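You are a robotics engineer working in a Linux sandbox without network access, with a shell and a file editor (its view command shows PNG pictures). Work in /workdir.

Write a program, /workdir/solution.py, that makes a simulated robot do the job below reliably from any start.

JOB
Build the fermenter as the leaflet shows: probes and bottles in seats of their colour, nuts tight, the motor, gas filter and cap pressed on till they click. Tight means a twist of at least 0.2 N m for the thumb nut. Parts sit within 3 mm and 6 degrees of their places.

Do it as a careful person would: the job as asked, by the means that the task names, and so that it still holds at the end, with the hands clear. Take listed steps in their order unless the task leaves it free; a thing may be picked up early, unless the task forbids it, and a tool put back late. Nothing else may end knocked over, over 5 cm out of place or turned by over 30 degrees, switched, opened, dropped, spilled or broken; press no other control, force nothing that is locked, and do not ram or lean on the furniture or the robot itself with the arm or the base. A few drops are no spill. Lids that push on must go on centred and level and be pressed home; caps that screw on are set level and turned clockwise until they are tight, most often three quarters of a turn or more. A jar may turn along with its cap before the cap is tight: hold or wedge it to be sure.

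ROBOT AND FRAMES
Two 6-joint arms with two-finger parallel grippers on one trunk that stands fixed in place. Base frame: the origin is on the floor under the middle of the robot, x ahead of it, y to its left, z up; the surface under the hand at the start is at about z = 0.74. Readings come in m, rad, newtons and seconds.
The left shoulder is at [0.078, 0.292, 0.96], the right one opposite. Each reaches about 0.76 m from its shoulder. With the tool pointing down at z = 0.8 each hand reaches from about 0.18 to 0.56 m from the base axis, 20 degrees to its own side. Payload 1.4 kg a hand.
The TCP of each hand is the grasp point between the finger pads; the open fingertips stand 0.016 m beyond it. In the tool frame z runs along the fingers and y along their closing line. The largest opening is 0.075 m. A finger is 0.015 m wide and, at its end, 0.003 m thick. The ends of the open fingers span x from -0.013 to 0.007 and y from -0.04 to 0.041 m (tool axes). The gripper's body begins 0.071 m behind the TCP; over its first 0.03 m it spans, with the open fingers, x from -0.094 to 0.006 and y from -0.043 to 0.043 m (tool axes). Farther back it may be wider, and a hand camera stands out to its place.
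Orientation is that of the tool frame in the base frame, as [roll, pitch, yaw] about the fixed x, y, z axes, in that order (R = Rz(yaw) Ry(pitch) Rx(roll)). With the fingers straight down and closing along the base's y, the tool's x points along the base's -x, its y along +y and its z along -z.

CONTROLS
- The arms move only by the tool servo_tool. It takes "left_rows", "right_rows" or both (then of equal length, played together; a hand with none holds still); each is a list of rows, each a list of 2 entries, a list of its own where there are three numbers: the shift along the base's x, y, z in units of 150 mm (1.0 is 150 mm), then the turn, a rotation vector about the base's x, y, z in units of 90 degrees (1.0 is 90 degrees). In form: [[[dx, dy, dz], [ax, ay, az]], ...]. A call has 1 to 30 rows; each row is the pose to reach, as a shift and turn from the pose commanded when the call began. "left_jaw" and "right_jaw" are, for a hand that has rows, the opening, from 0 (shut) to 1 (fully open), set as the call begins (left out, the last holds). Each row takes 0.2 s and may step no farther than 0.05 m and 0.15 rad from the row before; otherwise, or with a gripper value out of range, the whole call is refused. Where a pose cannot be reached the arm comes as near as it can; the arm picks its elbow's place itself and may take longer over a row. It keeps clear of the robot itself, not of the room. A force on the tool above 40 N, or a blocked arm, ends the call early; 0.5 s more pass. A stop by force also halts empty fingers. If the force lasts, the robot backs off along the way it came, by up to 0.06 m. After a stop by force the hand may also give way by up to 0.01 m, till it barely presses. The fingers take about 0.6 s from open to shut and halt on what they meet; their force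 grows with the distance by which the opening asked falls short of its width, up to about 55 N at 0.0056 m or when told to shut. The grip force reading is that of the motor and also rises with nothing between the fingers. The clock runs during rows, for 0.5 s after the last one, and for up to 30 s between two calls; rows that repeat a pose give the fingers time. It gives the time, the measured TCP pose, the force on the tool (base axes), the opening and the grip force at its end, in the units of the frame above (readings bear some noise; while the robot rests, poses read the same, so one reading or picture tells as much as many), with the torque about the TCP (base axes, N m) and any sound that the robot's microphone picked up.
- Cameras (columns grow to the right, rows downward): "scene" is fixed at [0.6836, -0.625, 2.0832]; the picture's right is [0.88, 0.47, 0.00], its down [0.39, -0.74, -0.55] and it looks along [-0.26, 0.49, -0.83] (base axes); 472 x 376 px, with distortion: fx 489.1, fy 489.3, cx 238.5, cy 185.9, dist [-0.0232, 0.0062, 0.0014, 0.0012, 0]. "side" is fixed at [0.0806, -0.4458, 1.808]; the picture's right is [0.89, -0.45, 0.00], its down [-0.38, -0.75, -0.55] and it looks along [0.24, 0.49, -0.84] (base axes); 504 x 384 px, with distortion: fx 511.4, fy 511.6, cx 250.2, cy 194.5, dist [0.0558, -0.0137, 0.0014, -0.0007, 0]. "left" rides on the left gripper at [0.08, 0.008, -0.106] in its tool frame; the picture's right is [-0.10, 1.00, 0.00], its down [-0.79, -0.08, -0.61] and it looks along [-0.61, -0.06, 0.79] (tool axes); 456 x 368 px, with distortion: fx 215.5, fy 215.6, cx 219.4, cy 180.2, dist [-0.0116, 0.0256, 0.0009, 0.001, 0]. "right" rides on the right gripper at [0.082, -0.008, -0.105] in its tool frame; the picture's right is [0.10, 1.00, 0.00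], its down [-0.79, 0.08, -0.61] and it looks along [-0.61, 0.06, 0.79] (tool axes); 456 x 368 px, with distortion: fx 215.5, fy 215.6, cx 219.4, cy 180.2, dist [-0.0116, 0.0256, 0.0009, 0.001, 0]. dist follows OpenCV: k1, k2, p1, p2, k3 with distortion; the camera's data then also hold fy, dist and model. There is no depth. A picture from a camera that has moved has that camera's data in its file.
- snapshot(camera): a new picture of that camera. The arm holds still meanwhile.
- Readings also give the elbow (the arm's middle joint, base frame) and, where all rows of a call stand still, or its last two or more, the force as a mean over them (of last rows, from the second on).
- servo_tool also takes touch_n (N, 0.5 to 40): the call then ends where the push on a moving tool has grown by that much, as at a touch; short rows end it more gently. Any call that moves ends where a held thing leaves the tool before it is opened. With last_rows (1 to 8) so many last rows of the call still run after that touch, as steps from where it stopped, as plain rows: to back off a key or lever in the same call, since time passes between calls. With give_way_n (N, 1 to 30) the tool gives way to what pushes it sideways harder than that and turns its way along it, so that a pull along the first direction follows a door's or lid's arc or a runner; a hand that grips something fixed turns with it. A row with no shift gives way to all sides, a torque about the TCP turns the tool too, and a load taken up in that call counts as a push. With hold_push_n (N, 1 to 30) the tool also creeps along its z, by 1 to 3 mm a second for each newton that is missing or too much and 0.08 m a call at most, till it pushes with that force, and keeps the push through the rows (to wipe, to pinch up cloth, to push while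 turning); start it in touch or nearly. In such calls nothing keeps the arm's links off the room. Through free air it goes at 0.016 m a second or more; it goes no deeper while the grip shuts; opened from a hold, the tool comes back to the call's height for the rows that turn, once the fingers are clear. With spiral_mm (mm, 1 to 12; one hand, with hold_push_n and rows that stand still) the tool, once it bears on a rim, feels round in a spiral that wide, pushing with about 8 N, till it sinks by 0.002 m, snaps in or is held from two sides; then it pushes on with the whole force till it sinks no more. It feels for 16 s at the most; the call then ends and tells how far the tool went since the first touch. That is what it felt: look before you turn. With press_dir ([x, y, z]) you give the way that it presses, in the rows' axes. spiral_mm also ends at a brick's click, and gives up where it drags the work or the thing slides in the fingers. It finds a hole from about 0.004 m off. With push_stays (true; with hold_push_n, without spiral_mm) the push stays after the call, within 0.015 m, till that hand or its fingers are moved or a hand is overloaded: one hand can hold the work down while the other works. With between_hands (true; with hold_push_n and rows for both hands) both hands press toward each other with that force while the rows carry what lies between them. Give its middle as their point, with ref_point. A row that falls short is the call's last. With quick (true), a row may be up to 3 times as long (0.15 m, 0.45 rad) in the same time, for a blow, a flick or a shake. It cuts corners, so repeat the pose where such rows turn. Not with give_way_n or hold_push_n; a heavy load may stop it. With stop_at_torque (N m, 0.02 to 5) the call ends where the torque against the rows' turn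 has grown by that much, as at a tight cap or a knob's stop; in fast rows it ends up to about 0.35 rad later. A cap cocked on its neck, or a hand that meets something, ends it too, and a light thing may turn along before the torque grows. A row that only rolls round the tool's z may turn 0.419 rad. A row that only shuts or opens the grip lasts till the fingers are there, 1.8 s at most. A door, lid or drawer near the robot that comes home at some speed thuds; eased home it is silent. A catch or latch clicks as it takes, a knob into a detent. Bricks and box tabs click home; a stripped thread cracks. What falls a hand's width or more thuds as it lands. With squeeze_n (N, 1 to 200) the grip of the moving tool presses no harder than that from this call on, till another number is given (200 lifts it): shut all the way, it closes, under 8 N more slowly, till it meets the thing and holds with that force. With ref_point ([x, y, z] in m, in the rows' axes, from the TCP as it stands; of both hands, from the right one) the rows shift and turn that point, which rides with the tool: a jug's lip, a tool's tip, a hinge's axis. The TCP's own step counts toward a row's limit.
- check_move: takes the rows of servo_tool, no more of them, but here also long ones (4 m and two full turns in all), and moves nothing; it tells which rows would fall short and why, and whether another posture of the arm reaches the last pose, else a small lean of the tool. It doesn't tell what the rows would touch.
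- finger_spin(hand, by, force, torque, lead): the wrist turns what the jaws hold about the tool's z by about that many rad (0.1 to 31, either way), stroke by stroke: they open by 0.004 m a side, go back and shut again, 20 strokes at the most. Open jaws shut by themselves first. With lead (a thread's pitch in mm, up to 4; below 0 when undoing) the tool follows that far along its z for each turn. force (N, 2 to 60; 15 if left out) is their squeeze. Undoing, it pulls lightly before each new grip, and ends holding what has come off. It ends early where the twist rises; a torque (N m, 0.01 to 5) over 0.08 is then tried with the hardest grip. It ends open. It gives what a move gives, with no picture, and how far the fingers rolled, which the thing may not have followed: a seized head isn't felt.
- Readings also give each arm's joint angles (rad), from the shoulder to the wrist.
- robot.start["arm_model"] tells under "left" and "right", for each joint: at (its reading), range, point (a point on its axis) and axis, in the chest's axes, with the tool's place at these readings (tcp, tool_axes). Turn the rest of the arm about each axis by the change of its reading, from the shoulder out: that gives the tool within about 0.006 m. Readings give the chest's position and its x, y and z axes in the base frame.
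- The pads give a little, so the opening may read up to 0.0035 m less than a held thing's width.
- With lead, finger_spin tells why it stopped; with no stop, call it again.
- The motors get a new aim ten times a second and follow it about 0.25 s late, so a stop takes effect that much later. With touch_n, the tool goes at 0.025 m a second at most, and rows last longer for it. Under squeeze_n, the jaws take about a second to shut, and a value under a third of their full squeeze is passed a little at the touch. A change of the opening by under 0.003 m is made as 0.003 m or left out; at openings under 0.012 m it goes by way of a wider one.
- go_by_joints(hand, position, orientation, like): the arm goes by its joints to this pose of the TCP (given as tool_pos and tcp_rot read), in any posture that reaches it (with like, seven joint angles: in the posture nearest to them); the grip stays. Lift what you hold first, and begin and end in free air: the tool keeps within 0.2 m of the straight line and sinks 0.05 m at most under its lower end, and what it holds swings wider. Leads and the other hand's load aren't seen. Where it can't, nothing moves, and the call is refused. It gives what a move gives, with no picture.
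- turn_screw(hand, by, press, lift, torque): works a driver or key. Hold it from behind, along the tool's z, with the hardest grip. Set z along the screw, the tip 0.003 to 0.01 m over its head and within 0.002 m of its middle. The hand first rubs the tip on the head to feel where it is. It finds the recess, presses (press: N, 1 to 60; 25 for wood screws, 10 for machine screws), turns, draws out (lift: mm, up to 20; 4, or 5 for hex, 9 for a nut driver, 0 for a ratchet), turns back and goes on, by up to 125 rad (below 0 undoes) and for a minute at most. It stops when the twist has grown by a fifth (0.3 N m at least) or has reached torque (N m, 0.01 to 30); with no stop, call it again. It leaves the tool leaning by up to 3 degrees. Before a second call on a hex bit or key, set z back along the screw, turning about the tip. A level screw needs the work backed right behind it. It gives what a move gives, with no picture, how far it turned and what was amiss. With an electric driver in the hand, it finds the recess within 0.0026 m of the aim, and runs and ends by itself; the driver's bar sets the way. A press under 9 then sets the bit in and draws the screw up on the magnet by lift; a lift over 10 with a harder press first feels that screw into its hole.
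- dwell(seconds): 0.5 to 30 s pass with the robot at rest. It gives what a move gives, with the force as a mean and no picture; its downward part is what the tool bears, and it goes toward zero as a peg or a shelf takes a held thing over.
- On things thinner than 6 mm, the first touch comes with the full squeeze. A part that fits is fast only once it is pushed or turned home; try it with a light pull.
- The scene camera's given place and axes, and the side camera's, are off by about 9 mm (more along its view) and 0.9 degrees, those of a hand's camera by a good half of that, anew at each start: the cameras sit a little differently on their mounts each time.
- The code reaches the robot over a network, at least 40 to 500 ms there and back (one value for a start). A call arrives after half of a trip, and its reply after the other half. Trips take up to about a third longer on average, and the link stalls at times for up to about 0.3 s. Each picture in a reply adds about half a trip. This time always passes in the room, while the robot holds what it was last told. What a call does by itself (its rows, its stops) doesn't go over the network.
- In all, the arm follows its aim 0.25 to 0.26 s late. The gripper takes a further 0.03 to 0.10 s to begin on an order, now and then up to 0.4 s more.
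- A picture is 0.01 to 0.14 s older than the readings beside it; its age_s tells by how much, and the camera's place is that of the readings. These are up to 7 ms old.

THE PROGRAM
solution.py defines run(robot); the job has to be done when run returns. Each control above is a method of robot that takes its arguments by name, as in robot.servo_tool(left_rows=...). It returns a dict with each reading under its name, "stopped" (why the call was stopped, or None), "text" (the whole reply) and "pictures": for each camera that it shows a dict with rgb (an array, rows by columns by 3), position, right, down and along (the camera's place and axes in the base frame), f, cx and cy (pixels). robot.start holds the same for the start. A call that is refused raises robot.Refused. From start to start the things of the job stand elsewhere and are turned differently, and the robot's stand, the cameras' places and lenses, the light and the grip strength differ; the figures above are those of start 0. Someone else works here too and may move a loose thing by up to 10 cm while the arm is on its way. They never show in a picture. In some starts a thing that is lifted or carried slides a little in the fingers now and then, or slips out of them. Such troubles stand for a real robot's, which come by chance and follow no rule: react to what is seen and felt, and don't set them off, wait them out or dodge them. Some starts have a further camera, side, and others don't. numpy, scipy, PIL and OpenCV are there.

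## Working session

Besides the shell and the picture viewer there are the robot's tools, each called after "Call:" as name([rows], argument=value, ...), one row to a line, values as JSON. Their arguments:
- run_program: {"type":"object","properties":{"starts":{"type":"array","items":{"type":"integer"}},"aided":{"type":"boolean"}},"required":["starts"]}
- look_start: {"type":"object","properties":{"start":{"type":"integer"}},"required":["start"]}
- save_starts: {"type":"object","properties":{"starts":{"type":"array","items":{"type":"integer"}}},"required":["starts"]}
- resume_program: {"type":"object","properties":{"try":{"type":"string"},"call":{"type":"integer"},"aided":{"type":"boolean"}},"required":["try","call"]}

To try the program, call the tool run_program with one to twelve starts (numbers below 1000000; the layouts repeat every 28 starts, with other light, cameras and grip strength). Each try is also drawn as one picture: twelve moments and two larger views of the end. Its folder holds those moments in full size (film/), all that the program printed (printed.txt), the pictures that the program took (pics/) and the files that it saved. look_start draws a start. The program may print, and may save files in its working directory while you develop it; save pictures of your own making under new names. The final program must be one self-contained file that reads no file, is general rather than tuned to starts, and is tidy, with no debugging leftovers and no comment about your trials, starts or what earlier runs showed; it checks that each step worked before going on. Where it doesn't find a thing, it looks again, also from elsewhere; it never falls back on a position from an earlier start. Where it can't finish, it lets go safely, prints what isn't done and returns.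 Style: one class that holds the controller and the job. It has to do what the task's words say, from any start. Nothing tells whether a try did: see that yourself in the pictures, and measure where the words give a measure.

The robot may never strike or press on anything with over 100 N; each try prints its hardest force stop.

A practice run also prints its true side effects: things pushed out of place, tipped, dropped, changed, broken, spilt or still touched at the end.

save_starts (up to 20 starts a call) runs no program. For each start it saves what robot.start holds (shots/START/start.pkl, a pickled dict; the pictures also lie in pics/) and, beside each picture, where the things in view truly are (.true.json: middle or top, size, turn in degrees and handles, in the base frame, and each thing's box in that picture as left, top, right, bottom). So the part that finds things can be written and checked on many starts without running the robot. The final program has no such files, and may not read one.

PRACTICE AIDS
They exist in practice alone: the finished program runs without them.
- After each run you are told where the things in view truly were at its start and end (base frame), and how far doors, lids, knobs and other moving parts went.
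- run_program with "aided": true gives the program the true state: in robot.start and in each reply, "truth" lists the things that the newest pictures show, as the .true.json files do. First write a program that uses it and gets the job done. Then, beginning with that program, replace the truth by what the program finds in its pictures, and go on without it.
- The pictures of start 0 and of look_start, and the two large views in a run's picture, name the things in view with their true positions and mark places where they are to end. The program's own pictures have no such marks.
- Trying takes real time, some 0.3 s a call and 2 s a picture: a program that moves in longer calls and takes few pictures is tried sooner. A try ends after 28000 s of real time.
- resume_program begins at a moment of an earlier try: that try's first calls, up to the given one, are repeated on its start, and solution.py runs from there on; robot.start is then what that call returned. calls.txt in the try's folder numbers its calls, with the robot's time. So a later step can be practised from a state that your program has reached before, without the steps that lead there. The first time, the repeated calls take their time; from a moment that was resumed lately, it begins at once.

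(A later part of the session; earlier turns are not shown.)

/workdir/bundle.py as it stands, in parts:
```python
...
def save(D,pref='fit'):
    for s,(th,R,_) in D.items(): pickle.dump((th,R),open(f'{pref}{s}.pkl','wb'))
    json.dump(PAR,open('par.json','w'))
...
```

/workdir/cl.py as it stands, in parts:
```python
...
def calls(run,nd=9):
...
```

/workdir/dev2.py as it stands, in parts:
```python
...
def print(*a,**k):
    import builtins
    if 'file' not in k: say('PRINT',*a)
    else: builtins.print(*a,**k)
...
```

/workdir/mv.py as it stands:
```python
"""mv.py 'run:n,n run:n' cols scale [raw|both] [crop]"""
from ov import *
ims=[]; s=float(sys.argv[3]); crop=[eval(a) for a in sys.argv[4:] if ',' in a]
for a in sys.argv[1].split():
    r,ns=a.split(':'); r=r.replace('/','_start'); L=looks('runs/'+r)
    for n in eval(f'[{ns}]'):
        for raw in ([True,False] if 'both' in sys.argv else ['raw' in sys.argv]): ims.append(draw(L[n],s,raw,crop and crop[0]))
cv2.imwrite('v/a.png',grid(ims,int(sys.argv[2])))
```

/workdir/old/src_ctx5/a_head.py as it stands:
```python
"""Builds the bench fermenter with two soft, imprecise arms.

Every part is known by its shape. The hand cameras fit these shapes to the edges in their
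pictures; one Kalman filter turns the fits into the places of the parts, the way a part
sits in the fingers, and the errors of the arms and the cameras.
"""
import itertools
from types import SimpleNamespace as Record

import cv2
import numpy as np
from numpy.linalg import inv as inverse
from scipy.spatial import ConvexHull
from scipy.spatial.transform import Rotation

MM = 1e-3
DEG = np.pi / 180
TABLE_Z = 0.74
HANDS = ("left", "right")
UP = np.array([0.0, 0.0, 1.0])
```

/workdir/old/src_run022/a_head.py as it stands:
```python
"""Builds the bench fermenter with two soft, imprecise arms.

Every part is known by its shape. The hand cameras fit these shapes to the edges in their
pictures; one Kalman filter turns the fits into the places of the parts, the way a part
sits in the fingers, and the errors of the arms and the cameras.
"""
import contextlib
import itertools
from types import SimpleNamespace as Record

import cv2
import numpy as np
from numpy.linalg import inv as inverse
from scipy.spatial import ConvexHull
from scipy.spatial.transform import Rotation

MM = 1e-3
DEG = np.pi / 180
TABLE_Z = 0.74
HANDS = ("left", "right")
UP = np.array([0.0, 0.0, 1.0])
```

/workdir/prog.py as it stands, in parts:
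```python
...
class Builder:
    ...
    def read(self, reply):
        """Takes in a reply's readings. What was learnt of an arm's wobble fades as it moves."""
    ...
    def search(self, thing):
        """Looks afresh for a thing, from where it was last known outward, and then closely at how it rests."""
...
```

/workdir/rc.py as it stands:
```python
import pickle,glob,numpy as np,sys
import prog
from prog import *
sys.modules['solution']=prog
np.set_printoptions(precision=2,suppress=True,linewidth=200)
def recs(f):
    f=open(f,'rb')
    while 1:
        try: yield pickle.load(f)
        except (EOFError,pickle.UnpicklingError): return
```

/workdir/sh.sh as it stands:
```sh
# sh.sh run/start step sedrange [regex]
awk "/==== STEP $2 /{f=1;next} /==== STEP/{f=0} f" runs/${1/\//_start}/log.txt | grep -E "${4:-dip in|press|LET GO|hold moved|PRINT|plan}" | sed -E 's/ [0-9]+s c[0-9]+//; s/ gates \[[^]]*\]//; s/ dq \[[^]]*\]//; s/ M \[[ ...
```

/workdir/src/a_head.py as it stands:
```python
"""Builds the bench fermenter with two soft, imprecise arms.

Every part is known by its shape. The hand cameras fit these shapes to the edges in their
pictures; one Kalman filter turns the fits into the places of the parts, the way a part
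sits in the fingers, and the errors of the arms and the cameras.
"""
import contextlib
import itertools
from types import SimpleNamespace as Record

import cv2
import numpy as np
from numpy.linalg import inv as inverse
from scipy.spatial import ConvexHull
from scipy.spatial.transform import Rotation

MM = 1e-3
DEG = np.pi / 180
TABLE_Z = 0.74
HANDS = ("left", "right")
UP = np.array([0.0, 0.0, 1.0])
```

```bash
cd /workdir && bash sh.sh 024/72 6 1,12p "plan|jaws|hold moved|LET GO|PRINT" 200; grep -m1 "^\[330.*REPLY" runs/024_start72/log.txt | cut -c200-700; python - <<'E'
from rc import recs
for c in recs('runs/024_start72/calls.pkl'):
    if c[0] in(329,330,331):
        print(c[0],c[1],{k:(np.round(v,3).tolist() if 'rows' in k else v) for k,v in c[2].items() if (np:=__import__('numpy')) and c[0]==330}); print({k:v for k,v in c[3].items() if k.startswith(('right_tool','right_ft','right_joint','stop'))})
E
python mv.py "024/72:63,64,69,70" 2 1.3 both
```

```text
[273 p62] plan nut right cost 7.2 [638.9 -86.6 762.2] tilt 19 hd -90 0.036000000000000004 home
[297 p64] jaws (0,) op 27.7 F [4.4 0.4 2.6] 35.4
[299 p65] hold moved [ 1. -0.3 2. ][15.2 26.7 2.3] TRUE [ 210.2 -240.3 27. ]
[302 p66] hold moved [-0.2 0.3 0.4][17. -1.5 2.1] TRUE [-32.8 -75.3 161. ]
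[305 p67] hold moved [-0.1 0.1 0.2][4.7 0.1 0.6] TRUE [-25.7 -73.3 162. ]
[311 p68] hold moved [-0. 0.1 0.1][ 6.1 -0.5 0.7] TRUE [-26.7 -73.3 162. ]
[323 p69] hold moved [-0.1 0.1 0.1][ 5. -0.3 0.6] TRUE [-25.7 -74.3 160. ]
[329 p69] jaws (0.0347,) op 34.7 F [-3.2 -2. -1.1] 0.0
[330 p69] PRINT nut: stopped in row 5 (right hand): the force on the tool passed its limit at 40 N (the readings are from after the stop); the commanded pose is now the measured one
[332 p69] jaws (0.0397,) op 40.9 F [-2.1 -1.3 -0.5] 0.0
[362 p71] jaws (0.039,) op 38.6 F [ 0.8 -0.9 0. ] 0.1
[389 p73] jaws (0.039,) op 38.6 F [ 3.1 -1.1 0.4] 0.1
'), ('stopped in row 5 (right hand)', 'the force on the tool passed its limit at 40 N (the readings are from after the stop); 
329 servo_tool {}
{'stopped': None, 'right_tool_pos': [0.4019, 0.0887, 0.9148], 'right_ft_force': [-3.2, -2.0, -1.1], 'right_joint angles': [0.712, 0.967, 0.0, 0.707, 1.382, 1.403, 1.702]}
330 servo_tool {'right_rows': [[[-0.003, -0.008, 0.003], [-0.009, 0.011, 0.001]], [[-0.003, -0.008, 0.063], [-0.009, 0.011, 0.001]], [[-0.019, -0.022, 0.271], [0.009, -0.01, 0.001]], [[-0.029, -0.032, 0.315], [0.011, -0.013, 0.001]], [[-0.029, -0.032, 0.315], [0.011, -0.013, 0.001]], [[-0.029, -0.032, 0.315], [0.011, -0.013, 0.001]], [[-0.027, -0.028, 0.232], [0.001, -0.002, -0.0]]]}
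{'stopped': 'stopped in row 5 (right hand): the force on the tool passed its limit at 40 N (the readings are from after the stop); the commanded pose is now the measured one', 'right_tool_pos': [0.4059, 0.0892, 0.9215], 'right_ft_force': [4.4, 3.8, 0.9], 'right_joint angles': [0.712, 1.004, 0.0, 0.609, 1.421, 1.421, 1.593], 'stops so far': '1, the hardest at 40 N', 'stopped in row 5 (right hand)': 'the force on the tool passed its limit at 40 N (the readings are from after the stop); the commanded pose is now the measured one'}
331 go_by_joints {}
{'stopped': None, 'right_tool_pos': [0.4067, 0.0903, 0.9224], 'right_ft_force': [-1.7, -1.7, -1.1], 'right_joint angles': [0.714, 0.998, 0.0, 0.614, 1.412, 1.422, 1.6], 'stops so far': '1, the hardest at 40 N'}
```

View /workdir/v/a.png

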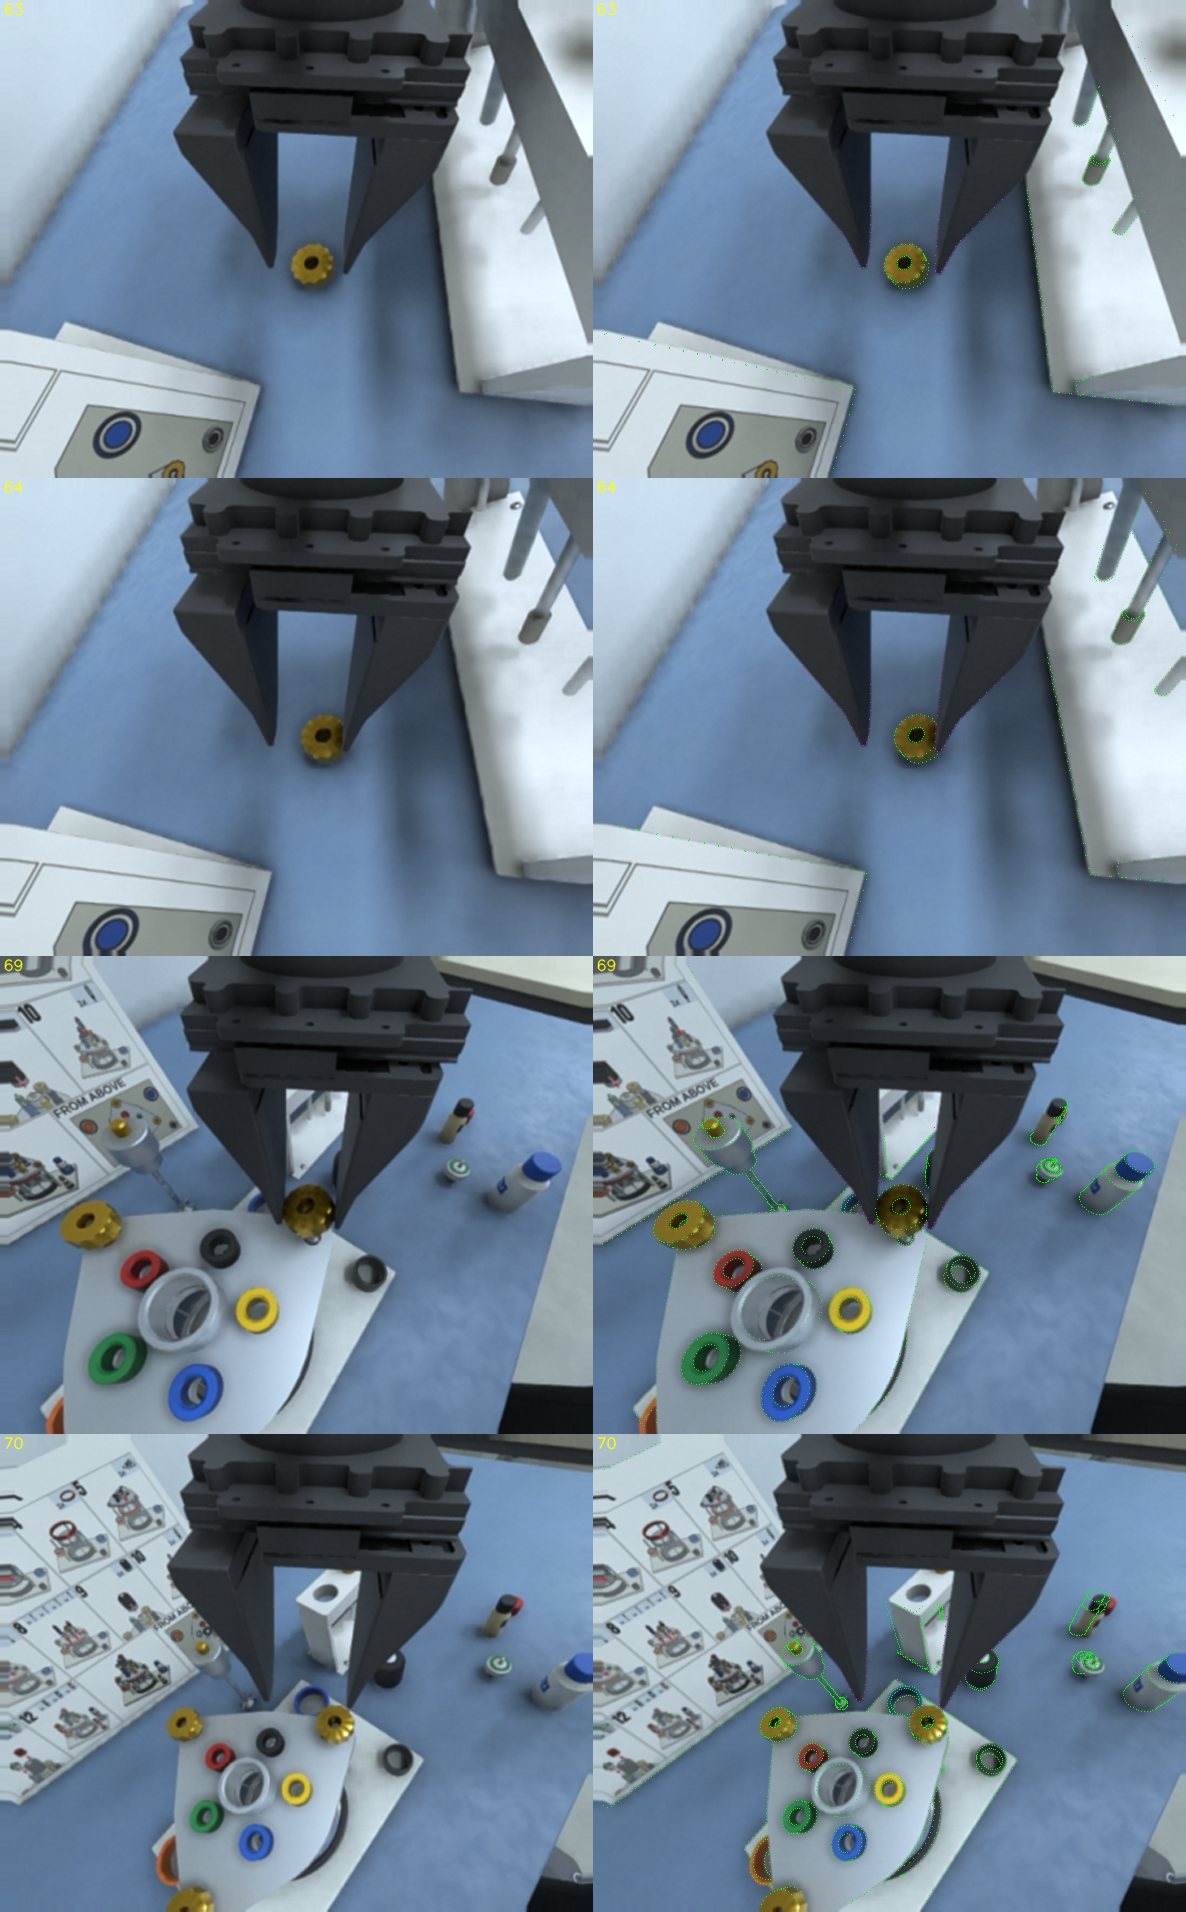

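```bash
cd /workdir && cat > tl.py <<'E'
import sys,glob,re
for r in sys.argv[1:]:
  for f in sorted(glob.glob(f'runs/{r}_start*/log.txt')):
    last=None;op=None;pl=None;out=[]
    for l in open(f):
        if '] plan ' in l: pl=re.sub(r'.*plan ','',l).split(); opn=re.search(r'hd -?\d+ (0\.\d{3})',l); opn=opn and opn.group(1)
        m=re.search(r'jaws \(0,\) op ([\d.]+)',l)
        if m: op=m.group(1)
        m=re.search(r'hold moved.*tilt (\d+)',l)
        if m: last=int(m.group(1))
        m=re.search(r'^\[(\d+).*LET GO (\w+)',l)
        if m:
            if last and 4<last<170: out.append(f'{m.group(1)}:{m.group(2)} tilt{last} op{op}/{opn}')
            last=None
    if out: print(f.split('/')[1],'; '.join(out))
E
python tl.py 020 021 022 023 024; grep -h "plan nut" runs/02[0-4]_start*/log.txt | grep " 0.036" | sed -E 's/ p[0-9]+ [0-9]+s c[0-9]+//' | cut -c1-100 | head -30
```

```text
022_start15 263:nut tilt16 op27.8/0.036; 567:blue tilt34 op16.6/0.035
022_start21 334:nut tilt112 op26.5/0.036
022_start33 274:nut tilt160 op27.5/0.037
022_start8 629:green tilt16 op16.6/0.035
024_start59 684:condenser tilt5 op10.6/0.018
024_start67 804:condenser tilt5 op10.6/0.018; 954:vial tilt90 op17.9/0.037
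024_start68 912:condenser tilt8 op10.7/0.018
024_start78 210:nut tilt6 op26.8/0.045; 919:condenser tilt5 op10.4/0.018
024_start82 1208:condenser tilt7 op10.6/0.018
[238] plan nut right cost 17.4 [ 176.4 -273.   762.5] tilt 22 hd -0 0.036000000000000004 home
[306] plan nut right cost 35.3 [ 616.3 -489.4  756. ] tilt 24 hd -142 0.036000000000000004 [277.   5
[437] plan nut right cost 9.8 [ 700.  -261.8  758.9] tilt 46 hd 38 0.036000000000000004 home
[273] plan nut right cost 7.2 [638.9 -86.6 762.2] tilt 19 hd -90 0.036000000000000004 home
[387] plan nut left cost 29.7 [ 263.3 -184.9  756.6] tilt 22 hd 50 0.036000000000000004 [ 328.9 -260
```

```bash
cd /workdir && cat src/f_state.py
```

```text
def require(condition, complaint):
    if not condition:
        raise RuntimeError(complaint)


def cheapest(choices):
    """The choice of least cost, or None if none will do."""
    return min((choice for choice in choices if choice.cost < np.inf), key=lambda choice: choice.cost, default=None)


class Builder:
    """The controller and the job."""

    def __init__(self, robot):
        self.robot, self.troubles = robot, (RuntimeError, ValueError, robot.Refused)
        self.random = np.random.default_rng(0)
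        self.nodes, self.covariance, self.views = [], np.zeros((0, 0)), []
        self.clicked, self.whim = False, 0
        self.arms = [self.add_arm(name, robot.start) for name in HANDS]
        self.read(robot.start)
        for arm in self.arms:
            arm.mount = inverse(forward(arm.chain, arm.joints)) @ camera_pose(robot.start["pictures"][arm.name])
            arm.camera.local = arm.mount
        self.things = [self.add_thing(name) for name in ("robot", "base", "rack", "leaflet")]
        self.trunk, self.base, self.rack, self.leaflet = self.things
        self.trunk.known = True
        self.attach(self.trunk, None, pose(UP * TABLE_Z), doubt((1, 1, 1), (1, 1, 2)))
        self.parts = [self.add_thing(part.name, part) for part in LEAFLET]
        self.things += self.parts

    # ------------------------------------------------------------ what is where (the Kalman filter)

    def add_node(self, parent, spread, **fields):
        node = Record(slot=slice(len(self.covariance), len(self.covariance) + 6), basis=np.eye(6), **fields)
        self.nodes.append(node)
        self.covariance = np.pad(self.covariance, (0, 6))
        self.attach(node, parent, np.eye(4), spread)
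        return node

    def add_thing(self, name, part=None):
        return self.add_node(None, 0, name=name, part=part, shape=SHAPES[name], known=False, seen=False, missed=False,
                             placed=False, done=False, hunch=None, play=None, top=None, top_frame=0)

    def add_arm(self, name, start):
        """An arm is a chain of nodes, one for each kind of error, from its stand to its camera."""
        chain = make_chain(start["arm_model"][name], start["chest position"])
        stand = self.add_node(None, doubt((8, 4, 3), (5, 14, 5), pose(chain.points[0])))
        links = self.add_node(stand, doubt(12, 45))
        flange = self.add_node(links, doubt(1.5, 6))
        tool = self.add_node(flange, WOBBLE)
        camera = self.add_node(tool, doubt((4, 4, 7), 6))
        elbow, knuckle, motor = chain.points[2:5]
        sleeves = sleeve(elbow, knuckle, 38 * MM), sleeve(motor, motor + unit(motor - chain.wrist) * 58 * MM, 31 * MM)
        return Record(name=name, chain=chain, stand=stand, links=links, flange=flange, tool=tool, camera=camera,
                      joints=chain.at, aim=chain.at, offsets=np.zeros(6), slack=np.zeros(6), held=None,
                      sleeves=sleeves, drag=np.ones((2, 6)), breakaway=None, calls_in_step=None, parked=False)

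    def attach(self, node, parent, local, spread):
        """Sets a node anew, forgetting what was known of it."""
        node.parent, node.local = parent, local
        self.covariance[node.slot] = self.covariance[:, node.slot] = 0
        self.covariance[node.slot, node.slot] = spread

    def rates(self, node):
        """How the errors of all nodes move one of them."""
        rates = np.zeros((6, len(self.covariance)))
        while node:
            rates[:, node.slot] = adjoint(frame_of(node)) @ node.basis
            node = node.parent
        return rates

    def bending(self, arm, joints):
        """How far the joints truly stand from their readings."""
        return arm.offsets + arm.slack + SAG_PER_LEVER * joint_rates(arm.chain, joints, HAND_MIDDLE)[..., 2]

    def pose_links(self, arm):
        joints = arm.joints + self.bending(arm, arm.joints)
        arm.links.local = forward(arm.chain, joints)
        rates = joint_rates(arm.chain, joints, (0, 0, 0)).reshape(6, 2, 3)
        arm.links.basis = (rates @ arm.links.local[:3, :3]).reshape(6, 6).T

    def tools_at(self, arm, joints):
        bent = joints + self.bending(arm, joints)
        return arm.stand.local @ forward(arm.chain, bent) @ arm.flange.local @ arm.tool.local

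    def joints_for(self, arm, tools):
        bent = backward(arm.chain, inverse(arm.stand.local) @ tools @ inverse(arm.flange.local @ arm.tool.local))
        return bent - self.bending(arm, bent - self.bending(arm, bent))

    def read(self, reply):
        """Takes in a reply's readings. What was learnt of an arm's wobble fades as it moves."""
        self.clicked |= any(sound in str(reply.get("heard")) for sound in ("snap", "click"))
        for arm in self.arms:
            reading = {key.removeprefix(arm.name + "_"): value for key, value in reply.items()}
            tool = pose(reading["tool_pos"], Rotation.from_euler("xyz", reading["tcp_rot"]).as_matrix())
            joints = np.array(reading["joint angles"])[JOINTS]
            joints += np.clip(backward(arm.chain, tool) - joints, -0.006, 0.006)
            moved, arm.joints = joints - arm.joints, joints
            arm.slack = np.clip(arm.slack - moved, -BACKLASH, BACKLASH)
            arm.opening, arm.force, arm.moment = reading["opening"], reading["ft_force"], reading["moment"]
            keep, wobble = np.exp(-length(moved) / 0.8), arm.tool
            wobble.local = pose(keep * wobble.local[:3, 3], keep * rotation_vector(wobble.local))
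            self.covariance[wobble.slot] *= keep
            self.covariance[:, wobble.slot] *= keep
            self.covariance[wobble.slot, wobble.slot] += (1 - keep ** 2) * WOBBLE
            self.pose_links(arm)

    def scene(self, view, without=None):
        things = [(thing.shape, frame_of(thing)) for thing in self.things if thing.known and thing is not without]
        veils = [(veil, frame_of(thing)) for veil, thing in ((TRUNK_VEIL, self.trunk), (FLOOR_VEIL, self.base))
                 if thing.known and thing is not without]
        return things + veils + [(shape, view.camera @ view.tool) for shape in view.hand]

    def spread_in_view(self, arm, node, frame):
        """How the errors of all nodes move a node against a camera, and the covariance of that."""
        rates = adjoint(inverse(frame)) @ (self.rates(node) - self.rates(arm.camera))
        return rates, rates @ self.covariance @ rates.T

    def correct(self, rates, spread, fit):
        gain = self.covariance @ rates.T @ inverse(np.eye(6) + fit.information @ spread)
        change = gain @ fit.pull
        self.covariance -= gain @ fit.information @ (rates @ self.covariance)
        self.covariance = (self.covariance + self.covariance.T) / 2
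        for node in self.nodes:
            node.local = node.local @ pose(*change[node.slot].reshape(2, 3))
        for arm in self.arms:
            arm.offsets = arm.offsets + change[arm.links.slot]
            self.pose_links(arm)

    def observe(self, arm, view, thing):
        """Fits a thing to the newest view, and corrects everything by it if it shows as it should."""
        frame, others = frame_of(thing), self.scene(view, thing)
        rates, spread = self.spread_in_view(arm, thing, frame)
        distance = length(apply(frame, thing.shape.centre) - view.camera[:3, 3])
        spread += doubt(distance, distance / thing.shape.reach, pose(thing.shape.centre)) * 0.4
        fit = fit_shape(view, thing.shape, frame, spread, others)
        if thing.play is not None and fit.evidence > 8 and (thing is arm.held or fit.support < 0.6):
            shifted = fit_shape(view, thing.shape, frame, spread + thing.play, others)
            oddness = shifted.move @ np.linalg.solve(spread + thing.play, shifted.move)
            hurdle = 0.1 + 1 / fit.evidence if thing is arm.held else 0.02 + min(0.007 * oddness, 0.1)
            if shifted.support > max(fit.support + hurdle + 1 / fit.evidence, 0.44):
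                fit, spread = shifted, spread + thing.play
                self.covariance[thing.slot, thing.slot] += thing.play
        thing.seen = fit.support > 0.36 and fit.support > min(0.34 + 0.02 * fit.shift, 0.54)
        thing.missed = not thing.seen and fit.evidence > 14
        if thing.seen:
            self.correct(rates, spread, fit)
            view.camera = frame_of(arm.camera)
        return fit

    def still_picture(self, arm):
        """A picture from a hand's camera, taken anew if the arm has moved since the last readings."""
        for _ in range(3):
            picture = self.robot.snapshot(camera=arm.name)["pictures"][arm.name]
            if length((camera_pose(picture) - forward(arm.chain, arm.joints) @ arm.mount)[:3, 3]) < 1.4 * MM:
                break
            self.read(self.robot.dwell(seconds=0.5))
        return picture

    def look(self, arm):
        """Takes a picture and corrects everything by the known things in it."""
        view = make_view(self.still_picture(arm))
        view.camera, view.tool, view.arm = frame_of(arm.camera), inverse(arm.camera.local), arm
        view.hand = finger_shape(arm.opening), palm_shape(arm.opening)
        for thing in [self.base, self.rack, *self.parts]:
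            thing.seen = thing.missed = False
            if thing.known and remoteness(view, thing.shape, frame_of(thing)) < 0.35:
                self.observe(arm, view, thing)
        view.spread = self.spread_in_view(arm, None, np.eye(4))[1]
        return view
```

```bash
cd /workdir && python - <<'E'
import re
f=False;n=0
for l in open('runs/024_start72/log.txt'):
    if '==== STEP' in l: f='STEP 11 ' in l
    if f and re.search('hold moved|plan|PRINT|LET GO|dip in',l):
        l=re.sub(r' \d+s c\d+| gates \[[^]]*\]| dq \[[^]]*\]| M \[[^]]*\]| z \[[^]]*\]| yaw \S+| op \S+| in berth','',l); l=re.sub(' +',' ',l).strip()
        n+=1
        if n<26 or 'dip' not in l and 'hold' not in l or int(l[1:].split()[0])>985: print(l[:140])
E
grep -E "^\[(61[0-9]|62[0-9]) .*look" runs/024_start72/log.txt | cut -c1-250
```

```text
[600 p107] plan blue probe right cost 17.8 [ 526.3 -190.7 890.4] tilt 30 hd -15 0.03560000000000001 [ 530.6 -101.4 759.8]
[607 p109] hold moved [ 0.1 -0.1 0. ][-1. 34.3 0.6] TRUE [ 101.2 -338.3 203. ] tilt 0 est [ 97.5 -338.6 203. ]
[609 p110] hold moved [-0.1 0. 0. ][ 1.3 2.3 -0.8] TRUE [ 103.3 -250.3 200. ] tilt 2 est [ 98.7 -251.8 200.6]
[610 p110] dip [ -2.6 -3.5 100.9] axis [32.2 13. ] want 5.3 F [-4. -1.9 -3.2]
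[613 p111] hold moved [-0.1 -0. 0. ][ 0.5 5.3 -0.3] TRUE [ 106.3 -247.3 192. ] tilt 2 est [ 101.3 -248.9 192.5]
[615 p111] dip [ 0.8 0.7 99.4] axis [31.7 3.2] want 9.3 F [-3.6 -1.9 1.6]
[617 p111] dip [ 0.7 -1.8 107. ] axis [4.6 3.5] want 3.5 F [-0.6 -0.1 0.3]
[620 p112] hold moved [-0.1 0. 0.1][ 0.5 3.2 -0.3] TRUE [ 104.3 -248.3 196. ] tilt 3 est [ 99.8 -249.6 197.1]
[623 p112] dip [ 0.8 0.6 99.7] axis [18. 1.3] want 13.1 F [-2.9 -1.2 0.8]
[625 p112] dip [ -0.5 0.3 103.5] axis [12.6 2.1] want 6.6 F [-2.9 -1.1 -1.1]
[627 p112] dip [-0.4 0.3 99.3] axis [19.7 5.3] want 11.0 F [-3.3 -0.7 0.6]
[629 p112] dip [ -1.8 -1.2 107.8] axis [10.6 5.1] want 4.7 F [-0.9 -0.7 0.9]
[633 p113] hold moved [-0.1 0. 0.1][ 0.5 1.8 -0.3] TRUE [ 105.3 -247.3 198. ] tilt 3 est [ 100.5 -249.1 199.1]
[635 p113] dip [-0.2 -1.1 99.5] axis [19.6 10.5] want 15.8 F [-4.3 -1.8 1. ]
[639 p113] dip [ 0.3 0.9 99. ] axis [11.6 1. ] want 15.0 F [-4. -2. 0.]
[641 p113] dip [ 2.5 1.2 105.9] axis [3.7 0. ] want 7.9 F [-1.5 0.1 -0.9]
[648 p113] dip [-0.6 0.3 99.2] axis [21.4 7.6] want 12.6 F [-4.1 -2.4 0.5]
[650 p113] dip [ -2.5 -1.8 103.9] axis [16.7 9.3] want 3.5 F [-1.9 -1.3 -0.4]
[652 p114] hold moved [-0. 0. 0.][ 0.4 1.1 -0.3] TRUE [ 105.3 -247.3 195. ] tilt 3 est [ 100.8 -248.4 196.1]
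[655 p114] dip [ 1.2 -0.8 99.5] axis [16.8 10.6] want 13.1 F [-4.3 -1.9 1.3]
[657 p114] dip [ -1.8 -1.1 104.5] axis [14.1 6. ] want 4.6 F [-2. -0.4 -1.4]
[661 p114] dip [-0.6 0.9 99.5] axis [18.8 3.6] want 12.7 F [-2.7 -1.8 1.2]
[663 p114] dip [ -1.8 -0.8 101.4] axis [17.4 8.5] want 7.0 F [-2.8 -0.7 -1.6]
[670 p114] dip [-0. -1.1 99.1] axis [17.6 10.4] want 9.3 F [-4.2 -1.6 1.3]
[672 p114] dip [ -1. -0.6 105.8] axis [9. 3.4] want 5.2 F [-0.8 -0.6 -0.8]
[700 p115] PRINT blue probe: it would not go in
[701 p116] plan blue probe right cost 13.2 held None [ 530. -101.3 759.8]
[806 p122] PRINT blue probe: it would not go in
[926 p131] LET GO blue probe False [0.6 1.2 0. ] axis [0. 0.] TRUE [ -46.8 -295.4 8. ] tilt 88 est [ 5.9 -263.2 70. ]
[938 p135] plan blue probe right cost 37.6 [ 323.8 -180.4 756.7] tilt 46 hd 28 0.026600000000000002 [ 529.2 -146.3 759.8]
[976 p141] LET GO blue probe True [-0.4 1.3 -2.9] axis [ 4.3 -7.3] TRUE [ 100.2 -293.4 90. ] tilt 0 est [ 96.7 -293.1 86.9]
[976 p141] plan blue probe left cost 6.9 [ 525.9 -142.5 885.2] tilt 55 hd -45 0.03560000000000001 home
[989 p143] hold moved [0.4 0. 0.1][ 5.2 -30.6 -7.4] TRUE [ 102.3 -295.4 208. ] tilt 1 est [ 99. -296.7 208.2]
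[992 p144] hold moved [ 0. -0. -0.1][-1. 3.4 1.4] TRUE [-28.7 22.7 221. ] tilt 2 est [-30.1 23.4 221.5]
[996 p145] hold moved [ 0. 0. -0.1][-0.3 4.2 0.4] TRUE [-25.7 19.7 224. ] tilt 1 est [-27.6 20.5 224.5]
[1004 p145] dip [ 0.2 0.2 96.3] axis [ 40.2 -10.1] want 16.5 F [-1.4 -0.2 -0.3]
[1013 p146] LET GO blue probe True [-1. -0.1 1. ] axis [-1.4 5.7] TRUE [-26.7 18.7 116. ] tilt 0 est [-29.6 20.6 116.5]
[613 p111 1238s c101] look r base:0.59/96/1.4 rack:0.90/73/1.3 cage:0.24/3/0.3 head:0.44/11/0.5 nut:0.65/13/0.2 blue p:0.55/78/0.2 conden:0.86/21/0.1
[620 p112 1247s c101] look r base:0.58/91/1.2 rack:0.90/67/1.4 cage:0.09/3/0.5 ring:0.89/7/1.4 head:0.51/13/0.1 nut:0.57/18/0.1 blue p:0.56/77/0.1 conden:0.87/22/0.1
```

```bash
cd /workdir && cat > dp.py <<'E'
import sys,glob,re,numpy as np
from rc import recs
R=[]
for f in sorted(glob.glob(f'runs/{sys.argv[1]}_start*/log.txt')):
    C={c[0]:c for c in recs(f.replace('log.txt','calls.pkl'))}; ks=sorted(C); L=open(f).read().split('\n')
    for i,l in enumerate(L):
        m=re.search(r'^\[(\d+).* dip in.*want (\S+)',l)
        if m and 'steer' not in L[i-1]:
            n=int(m.group(1)); c=C[n]; h='left' if 'left_rows' in c[2] else 'right'; p=C[ks[ks.index(n)-1]]
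            P=np.array(c[3][h+'_tool_pos']); r=np.hypot(P[0]-.078,P[1]-(.292 if h=='left' else -.292))
            R.append((float(m.group(2)),(p[3][h+'_tool_pos'][2]-P[2])*1e3,r))
R=np.array(R)
for lo,hi in ((-20,-7),(-7,0),(0,4),(4,6),(6,9),(9,30)):
  for a,b in((0,.4),(.4,1)):
    k=(R[:,0]>lo)&(R[:,0]<=hi)&(R[:,2]>a)&(R[:,2]<=b)
    if k.any(): print(lo,hi,'r',a,k.sum(),'short',np.percentile((R[k,0]-R[k,1])*np.sign(R[k,0]),(2,10,50,90,98)).round(1),'stuck',(abs(R[k,1])<.7).mean().round(2))
E
python dp.py 024; grep -n "FRICTION_LAG\|LAG_PER\|DROOP\|STIFFNESS" src/b_math.py src/a_head.py
```

```text
-20 -7 r 0 2 short [0.3 0.4 0.6 0.8 0.9] stuck 0.0
-20 -7 r 0.4 32 short [-0.8  0.2  5.   6.8  7.9] stuck 0.0
-7 0 r 0 1 short [1.8 1.8 1.8 1.8 1.8] stuck 0.0
-7 0 r 0.4 11 short [-1.  -0.2  3.6  5.1  5.2] stuck 0.0
0 4 r 0 24 short [-2.2 -2.  -0.8  0.8  1.3] stuck 0.0
0 4 r 0.4 25 short [-4.7 -3.1  1.1  2.4  3.1] stuck 0.12
4 6 r 0 37 short [-2.7 -1.3 -0.3  1.4  1.7] stuck 0.0
4 6 r 0.4 46 short [-5.2 -4.7 -1.   2.2  3.9] stuck 0.0
6 9 r 0 61 short [-2.4 -1.9 -0.2  1.7  2.1] stuck 0.0
6 9 r 0.4 66 short [-5.5 -3.8 -0.6  2.1  2.7] stuck 0.0
9 30 r 0 21 short [-1.7 -1.6 -0.2  2.4  4.7] stuck 0.0
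9 30 r 0.4 25 short [-6.2 -3.4  0.1  3.2  3.9] stuck 0.0
src/b_math.py:87:STIFFNESS = np.array([80.0, 80.0, 80.0, 10.0, 10.0, 10.0])
src/b_math.py:88:FRICTION_LAG = np.array([0.004, 0.0, 0.002, 0.014, 0.015, 0.013])
src/b_math.py:89:LAG_PER_LEVER = np.array([0.0, 0.05, 0.048, 0.0, 0.0, 0.0])
src/b_math.py:90:DROOP_PER_LEVER = np.array([0.0, 0.005, 0.012, 0.0, 0.0, 0.0])
```

```bash
cd /workdir && cat > sg.py <<'E'
import re,sys
# sg.py run/start step regex from to width
a=sys.argv; f=False;n=0
for l in open('runs/%s/log.txt'%a[1].replace('/','_start')):
    if '==== STEP' in l: f=f'STEP {a[2]} ' in l
    if f and re.search(a[3] or 'hold moved|plan|PRINT|LET GO|dip in|press',l):
        l=re.sub(r' \d+s c\d+| gates \[[^]]*\]| dq \[[^]]*\]| M \[[^]]*\]| z \[[^]]*\]| yaw \S+| in berth|0000+\d','',l); l=re.sub(' +',' ',l).replace('[ ','[').replace(' ]',']').strip()
        n+=1
        if int(a[4])<=n<=int(a[5]): print(l[:int(a[6]) if len(a)>6 else 130])
E
python sg.py 024/62 2 "" 1 12; echo ...; python sg.py 024/62 2 "" 24 50;  echo; python sg.py 024/63 2 "" 1 30
```

```text
[97 p29] plan ring left cost 3.2 [268.2 264.7 760.7] tilt 5 hd 60 0.029 home
[106 p31] hold moved [-0.3 -0.3 0.2][-4.4 -5.8 21.9] TRUE [-87.8 240.7 38.] tilt 0 est [-88.4 240.5 37.9]
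[108 p32] hold moved [0.4 -0. -0.1][-94.3 49.3 5.8] TRUE [-0.7 2.7 145.] tilt 6 est [-0.5 2.7 145.8]
[109 p32] dip [-5. 0.3 18.9] axis [113. -39.3] want 15.6 op 10.4 F [-1.7 4.1 2.9]
[113 p33] hold moved [-0. -0.1 -0.1][0.2 0. -0.1] TRUE [1.3 -4.3 134.] tilt 5 est [1.3 -3.7 134.7]
[121 p33] dip [1.4 0.7 11.3] axis [104. -27.7] want 17.0 op 10.4 F [-2.3 3. 4.6]
[123 p34] hold moved [-0. -0. 0.1][0.2 1.8 0.7] TRUE [0.3 -2.3 128.] tilt 6 est [0.1 -1.6 128.7]
[130 p34] dip [0.1 0. 10.8] axis [110.7 -25.2] want 11.2 op 10.4 F [-1.4 1.8 4.9]
[136 p34] dip [0.8 0.6 11.] axis [110.6 -26.9] want 10.9 op 10.4 F [-2.5 1.1 4.7]
[139 p35] hold moved [-0. -0. 0.2][-0.3 1.2 0.6] TRUE [-1.7 -1.3 128.] tilt 7 est [-1.3 -1.2 128.5]
[141 p35] dip [0.1 -1. 10.6] axis [118.2 -18.] want 10.6 op 10.4 F [-2. 2.1 4.4]
[148 p35] dip [0.9 0.8 11.2] axis [121. -24.5] want 10.7 op 10.4 F [-2. 2.8 4.1]
...
[204 p39] hold moved [-0. 0. -0.2][2. -2.9 -0.] TRUE [-2.7 -1.3 139.] tilt 0 est [-2.6 -0.7 139.8]
[205 p39] dip [-1.4 -2.8 15.2] axis [23.4 6.6] want 9.8 op 10.4 F [-1.1 0.9 0.]
[207 p40] hold moved [-0. 0. -0.][0.7 -1.1 -0.] TRUE [0.3 -2.3 132.] tilt 1 est [-0.2 -1.5 132.6]
[211 p40] dip [-1.1 -0.4 2.1] axis [44.9 0.8] want 14.6 op 10.4 F [-0.6 1.2 2.2]
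[214 p40] press (3.5,) False [-0.5 0.1 -0.3] axis [6.4 -4.6] op 10.4 F [-0.2 -0.6 3.3]
[217 p41] LET GO ring True [-0.6 0.1 -0.5] axis [4.3 3.8] TRUE [-0.7 -0.3 116.] tilt 0 est [-1.4 0.4 116.5]

[121 p39] plan ring left cost 3.1 [311.2 527.3 760.4] tilt 10 hd 45 0.029 home
[129 p41] hold moved [-0.5 0.1 -0.][-4.9 -8.2 -34.] TRUE [-75.8 276.7 36.] tilt 1 est [-75.6 277.9 36.2]
[131 p42] hold moved [-0. -0. -0.1][-0. -0. 0.2] TRUE [-1.8 -1.3 138.] tilt 1 est [-2.7 -0.4 138.7]
[132 p42] dip [0.6 -4.1 13.] axis [-1.9 31.8] want 8.4 op 9.2 F [-2.1 1. 0.]
[134 p43] hold moved [0. -0. 0.][0.5 0.7 -0.3] TRUE [0.2 -0.3 130.] tilt 1 est [-0.3 0.2 130.2]
[136 p43] dip [0.1 -0.2 6.7] axis [4.5 31.2] want 12.2 op 9.2 F [-3.8 0. 3.]
[138 p43] dip [-0.5 -2.4 13.2] axis [2.6 19.7] want 4.8 op 9.2 F [-1.8 1.3 -1.8]
[141 p44] hold moved [-0. 0. -0.1][0. -0. 0.1] TRUE [2.2 -1.3 130.] tilt 1 est [1.9 -0.1 130.7]
[147 p44] dip [-0.1 -0.4 6.8] axis [6.5 23.8] want 12.8 op 9.2 F [-2.9 0.1 2.6]
[149 p44] dip [-0. -2.8 14.4] axis [1.7 14.8] want 2.9 op 9.2 F [-1.9 -0.2 -0.3]
[152 p44] dip [-0.7 -0.2 6.6] axis [8. 18.4] want 13.3 op 9.2 F [-3.2 0.5 3.1]
[154 p44] dip [0.1 -3.2 12.3] axis [0.8 21.4] want 5.9 op 9.2 F [-3.4 0.5 -1.4]
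[156 p45] hold moved [-0. -0. -0.][0.9 0.4 -0.2] TRUE [0.2 -1.3 129.] tilt 1 est [-0.5 -0.6 130.1]
[160 p45] dip [-0. -0.6 6.9] axis [3.6 23.6] want 11.9 op 9.2 F [-3.1 0.9 1.6]
[162 p45] dip [0.3 -0.9 13.7] axis [1.6 12.7] want 7.7 op 9.2 F [-1. 0.1 1.2]
[165 p45] dip [0.5 0.2 7.] axis [2.6 18.9] want 12.5 op 9.2 F [-2.5 0. 2.7]
[167 p45] dip [-0.4 -0.2 14.7] axis [2.3 7.1] want 4.9 op 9.2 F [-1.9 0.3 0.5]
[175 p45] dip [-1. -0.7 6.4] axis [7.7 22.4] want 12.7 op 9.2 F [-3.3 0.7 2.]
[177 p45] dip [0.1 -1.2 13.4] axis [2. 16.8] want 5.5 op 9.2 F [-2.1 0.3 -0.1]
[179 p46] hold moved [-0. -0. -0.][0.9 -0. -0.1] TRUE [-0.8 -1.3 131.] tilt 1 est [-0.6 -0.6 131.7]
[184 p46] dip [0.9 -1.4 3.1] axis [1.3 33.6] want 13.3 op 9.2 F [-1. 0.6 1.1]
[187 p46] press (3.5,) False [-0.2 -0.5 -1.] axis [0.7 -0.2] op 9.2 F [-0.7 -1.7 3.]
[190 p47] LET GO ring True [-0. -0.5 -0.3] axis [-1.9 0.5] TRUE [-0.8 -0.3 116.] tilt 0 est [-1.3 0.3 117.2]
```

```bash
cd /workdir && python sg.py 024/82 13 "hold moved|plan|PRINT|LET GO|dip in|press|jaws" 1 12; echo; python sg.py 024/67 13 "" 1 16;  echo; python sg.py 024/68 13 "hold moved|plan|PRINT|LET GO|press|FOUND|REC" 1 32
```

```text
[1139 p140] plan condenser right cost 21.6 [478. -221.2 939.2] tilt 20 hd 15 0.0183 [482. -85.8 836.]
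[1148 p142] jaws (0,) op 10.8 F [0. 0.1 0.9] 35.1
[1150 p143] hold moved [-7.9 -0.2 1.1][-0.1 86. 0.] TRUE [103.3 -382.3 183.] tilt 5 est [103.6 -382.1 184.]
[1152 p144] hold moved [-0.4 0.1 0.5][0.6 4.8 -0.3] TRUE [97.2 -244.3 180.] tilt 1 est [97.7 -245.3 181.1]
[1153 p144] dip [-5. 4. 28.4] axis [26.7 8.6] want 5.8 op 10.8 F [-1.3 -1.2 -0.9]
[1156 p145] hold moved [-0.3 0. 0.2][0.4 3.5 -0.2] TRUE [103.3 -247.3 175.] tilt 2 est [103.5 -246.9 175.4]
[1160 p145] dip [-0.2 0.1 21.1] axis [26.3 31.] want 12.0 op 10.8 F [-0.9 -0.1 2.2]
[1164 p145] press (3.5,) False [-0.8 1.4 0.] axis [-4.1 -0.7] op 10.8 F [1.2 0.9 1.8]
[1165 p145] jaws (0.0178,) op 17.8 F [0.2 -0.2 0.1] 0.0
[1167 p146] LET GO condenser True [0.8 1.8 -0.5] axis [-8.8 -8.1] TRUE [100.2 -247.3 146.] tilt 0 est [101.1 -247.2 145.5]
[1167 p146] plan condenser left cost 14.1 [478.7 -81.6 938.] tilt 40 hd -45 0.0183 home
[1185 p148] jaws (0,) op 10.6 F [-1.2 0.8 -0.3] 37.6

[737 p139] plan condenser right cost 1.5 [529.5 -385.2 938.6] tilt 30 hd -15 0.0183 home
[751 p143] hold moved [-1.8 0.1 -0.4][-3.1 -19.1 1.8] TRUE [104.3 -384.3 180.] tilt 5 est [103.2 -384.5 180.4]
[753 p144] hold moved [-0.7 -0.1 0.5][-0.3 12.7 0.1] TRUE [37.3 -2.3 206.] tilt 7 est [36.3 -2.8 206.2]
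[754 p144] dip [-1.7 -3.6 28.2] axis [31.4 13.4] want 5.7 op 10.6 F [-1.7 -1.3 -1.]
[757 p145] hold moved [-0.5 -0. 0.4][-0.2 7. 0.1] TRUE [38.2 0.7 201.] tilt 7 est [37.8 0.3 200.8]
[758 p145] dip [-0.2 -0. 22.7] axis [42.3 11.3] want 12.3 op 10.6 F [-3.5 -2.1 0.6]
[760 p145] dip [-0.3 -3.3 26.2] axis [20.1 13.9] want 7.2 op 10.6 F [-3.3 -2.1 -1.6]
[764 p146] hold moved [-0.4 -0. 0.4][-0.7 4.7 0.4] TRUE [37.3 -0.3 199.] tilt 6 est [36.7 -0. 198.1]
[770 p146] dip [-0.2 -0.8 22.7] axis [31.1 8.4] want 9.5 op 10.6 F [-3.1 -0.8 1.9]
[772 p146] dip [-0.4 -3.4 25.2] axis [16.8 10.2] want 6.1 op 10.6 F [-1.3 -0.9 0.]
[781 p146] dip [-1. -0.4 22.7] axis [22.6 2.7] want 8.7 op 10.6 F [-1.5 -1.3 2.2]
[783 p146] dip [0.4 -2.4 25.3] axis [14.4 8.7] want 6.3 op 10.6 F [-1.6 -1. -0.9]
[785 p147] hold moved [-0.4 -0. 0.4][-0.3 5.4 0.1] TRUE [38.2 -1.3 198.] tilt 5 est [37.5 -1.1 197.5]
[792 p147] dip [-0.1 -0.5 22.3] axis [28.2 6.1] want 9.4 op 10.6 F [-2.5 -0.9 0.7]
[794 p147] dip [-1.3 -2.8 24.1] axis [21.8 13.] want 5.5 op 10.6 F [-3.4 -2.3 -1.3]
[797 p147] dip [0.9 1.3 21.] axis [20.4 3.5] want 7.9 op 10.6 F [-0.4 -0.2 -0.1]

[648 p117] plan condenser right cost 14.3 [477.4 -169.7 936.4] tilt 55 hd 15 0.0183 home
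[660 p120] hold moved [0.3 0.1 -0.5][-0.8 -21. 1.2] TRUE [99.2 -383.3 185.] tilt 1 est [101.2 -383.2 183.9]
[664 p120] PRINT condenser: injected slip
[667 p121] RECOVERED False TRUE [114.3 -354.3 170.] tilt 0 est [122.7 -265.9 349.3]
[676 p125] FOUND condenser axis [-0.1 -0.1 100.] TRUE [114.3 -354.3 170.] tilt 0 est [115. -354.5 168.6]
[676 p125] plan condenser right cost 14.4 [491.6 -140.5 959.9] tilt 55 hd 14 0.0183 home
[689 p128] hold moved [-0.9 -0.1 0.3][0. -53.4 -0.] TRUE [121.3 -351.3 204.] tilt 1 est [121.3 -351.4 203.7]
[692 p129] hold moved [-0.3 -0. -0.][-0.1 8.8 0.1] TRUE [37.3 -0.3 215.] tilt 8 est [36.5 -0.4 215.6]
[697 p130] hold moved [-0.2 -0. 0.2][-0.2 5.1 0.2] TRUE [38.3 0.7 202.] tilt 9 est [37.2 0.8 202.6]
[709 p131] hold moved [-0.1 -0. 0.1][-0.3 2.8 0.4] TRUE [39.3 0.7 204.] tilt 8 est [38.6 0.5 203.7]
[727 p132] hold moved [-0. 0. 0.1][-0.1 2. 0.1] TRUE [38.3 -0.3 201.] tilt 8 est [36.9 -0.4 200.7]
[744 p133] hold moved [-0. 0. 0.][0.2 1. -0.2] TRUE [39.3 -0.3 196.] tilt 9 est [38.4 -0.5 196.5]
[767 p134] hold moved [-0. -0. 0.][-0.1 1.7 0.2] TRUE [38.3 2.7 205.] tilt 8 est [37.6 2.6 204.8]
[796 p134] PRINT condenser: it would not go in
[800 p136] hold moved [0.1 -0.1 -0.1][-0.5 -1.6 0.7] TRUE [97.2 -296.4 175.] tilt 9 est [96.9 -297.2 175.3]
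[804 p137] hold moved [0.1 -0. -0.1][-0.5 -1.3 0.7] TRUE [101.2 -293.4 179.] tilt 8 est [100.6 -294.4 178.6]
[817 p138] hold moved [0. -0. -0.][-0.4 -0.6 0.5] TRUE [101.2 -292.4 177.] tilt 8 est [101. -292.7 176.3]
[830 p139] hold moved [0. -0. -0.1][-0.4 -0.6 0.6] TRUE [102.3 -294.4 177.] tilt 9 est [102.1 -295. 176.5]
[854 p140] hold moved [0. -0. -0.1][-0.4 -0.3 0.6] TRUE [103.3 -294.4 175.] tilt 9 est [103.5 -293.7 174.6]
[882 p141] hold moved [0. -0. -0.][-0.3 0.2 0.4] TRUE [104.3 -292.4 179.] tilt 8 est [104.6 -292.5 178.7]
[909 p142] press (1.5,) False [1.5 -0.5 -0.1] axis [0.4 4.8] op 10.7 F [0.8 1.2 1.]
[912 p143] LET GO condenser False [1.5 -0.5 0.] axis [0. 0.] TRUE [34.2 -228.3 11.] tilt 90 est [-56.2 -176.8 50.]
[912 p143] RECOVERED False TRUE [34.2 -228.3 11.] tilt 90 est [-56.2 -176.8 50.]
[923 p148] PRINT condenser: what looked like it is something else
[926 p149] RECOVERED False TRUE [34.2 -228.3 11.] tilt 90 est [31.7 -233. 11.]
[938 p153] PRINT condenser: what looked like it is something else
[941 p154] RECOVERED False TRUE [34.2 -228.3 11.] tilt 90 est [33.3 -231. 10.8]
[941 p154] PRINT GAVE UP condenser
```

```bash
cd /workdir && python mv.py "024/68:128,129,131" 6 1.6 both 219,150,130,260; cp v/a.png v/b.png; python mv.py "024/67:143,144,146" 6 1.6 both 219,150,130,260; python -c "
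from PIL import Image
a,b=Image.open('v/b.png'),Image.open('v/a.png');c=Image.new('RGB',(a.width,a.height+b.height));c.paste(a,(0,0));c.paste(b,(0,a.height));c.save('v/a.png');print(c.size)"
```

```text
(1248, 832)
```

View /workdir/v/a.png

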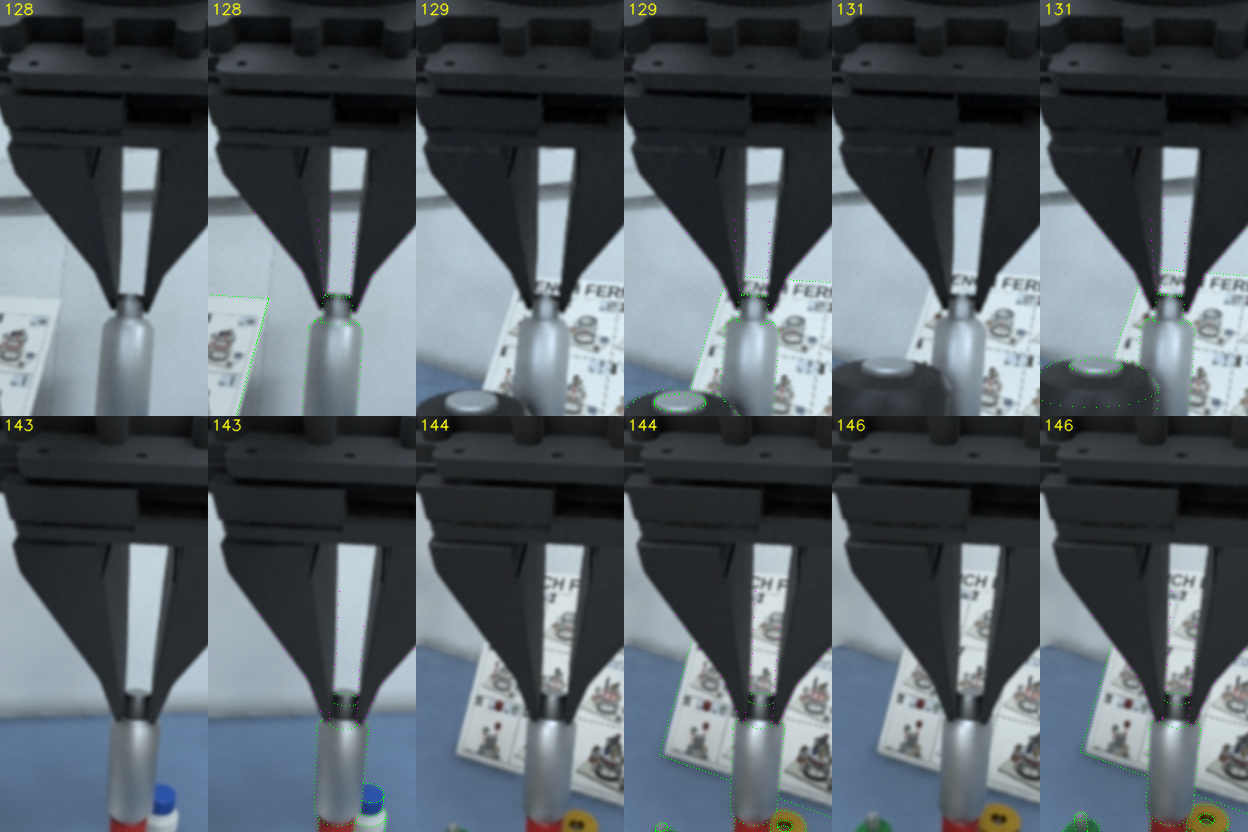

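```bash
cd /workdir && cat > st2.py <<'E'
from PIL import Image
a,b=Image.open('v/b.png'),Image.open('v/a.png');c=Image.new('RGB',(max(a.width,b.width),a.height+b.height));c.paste(a,(0,0));c.paste(b,(0,a.height));c.save('v/a.png');print(c.size)
E
python mv.py "024/68:128,129,137" 6 2.6 both 228,276,80,180; cp v/a.png v/b.png; python mv.py "024/67:143,144,146" 6 2.6 both 238,270,80,180; python st2.py
```

```text
(1248, 936)
```

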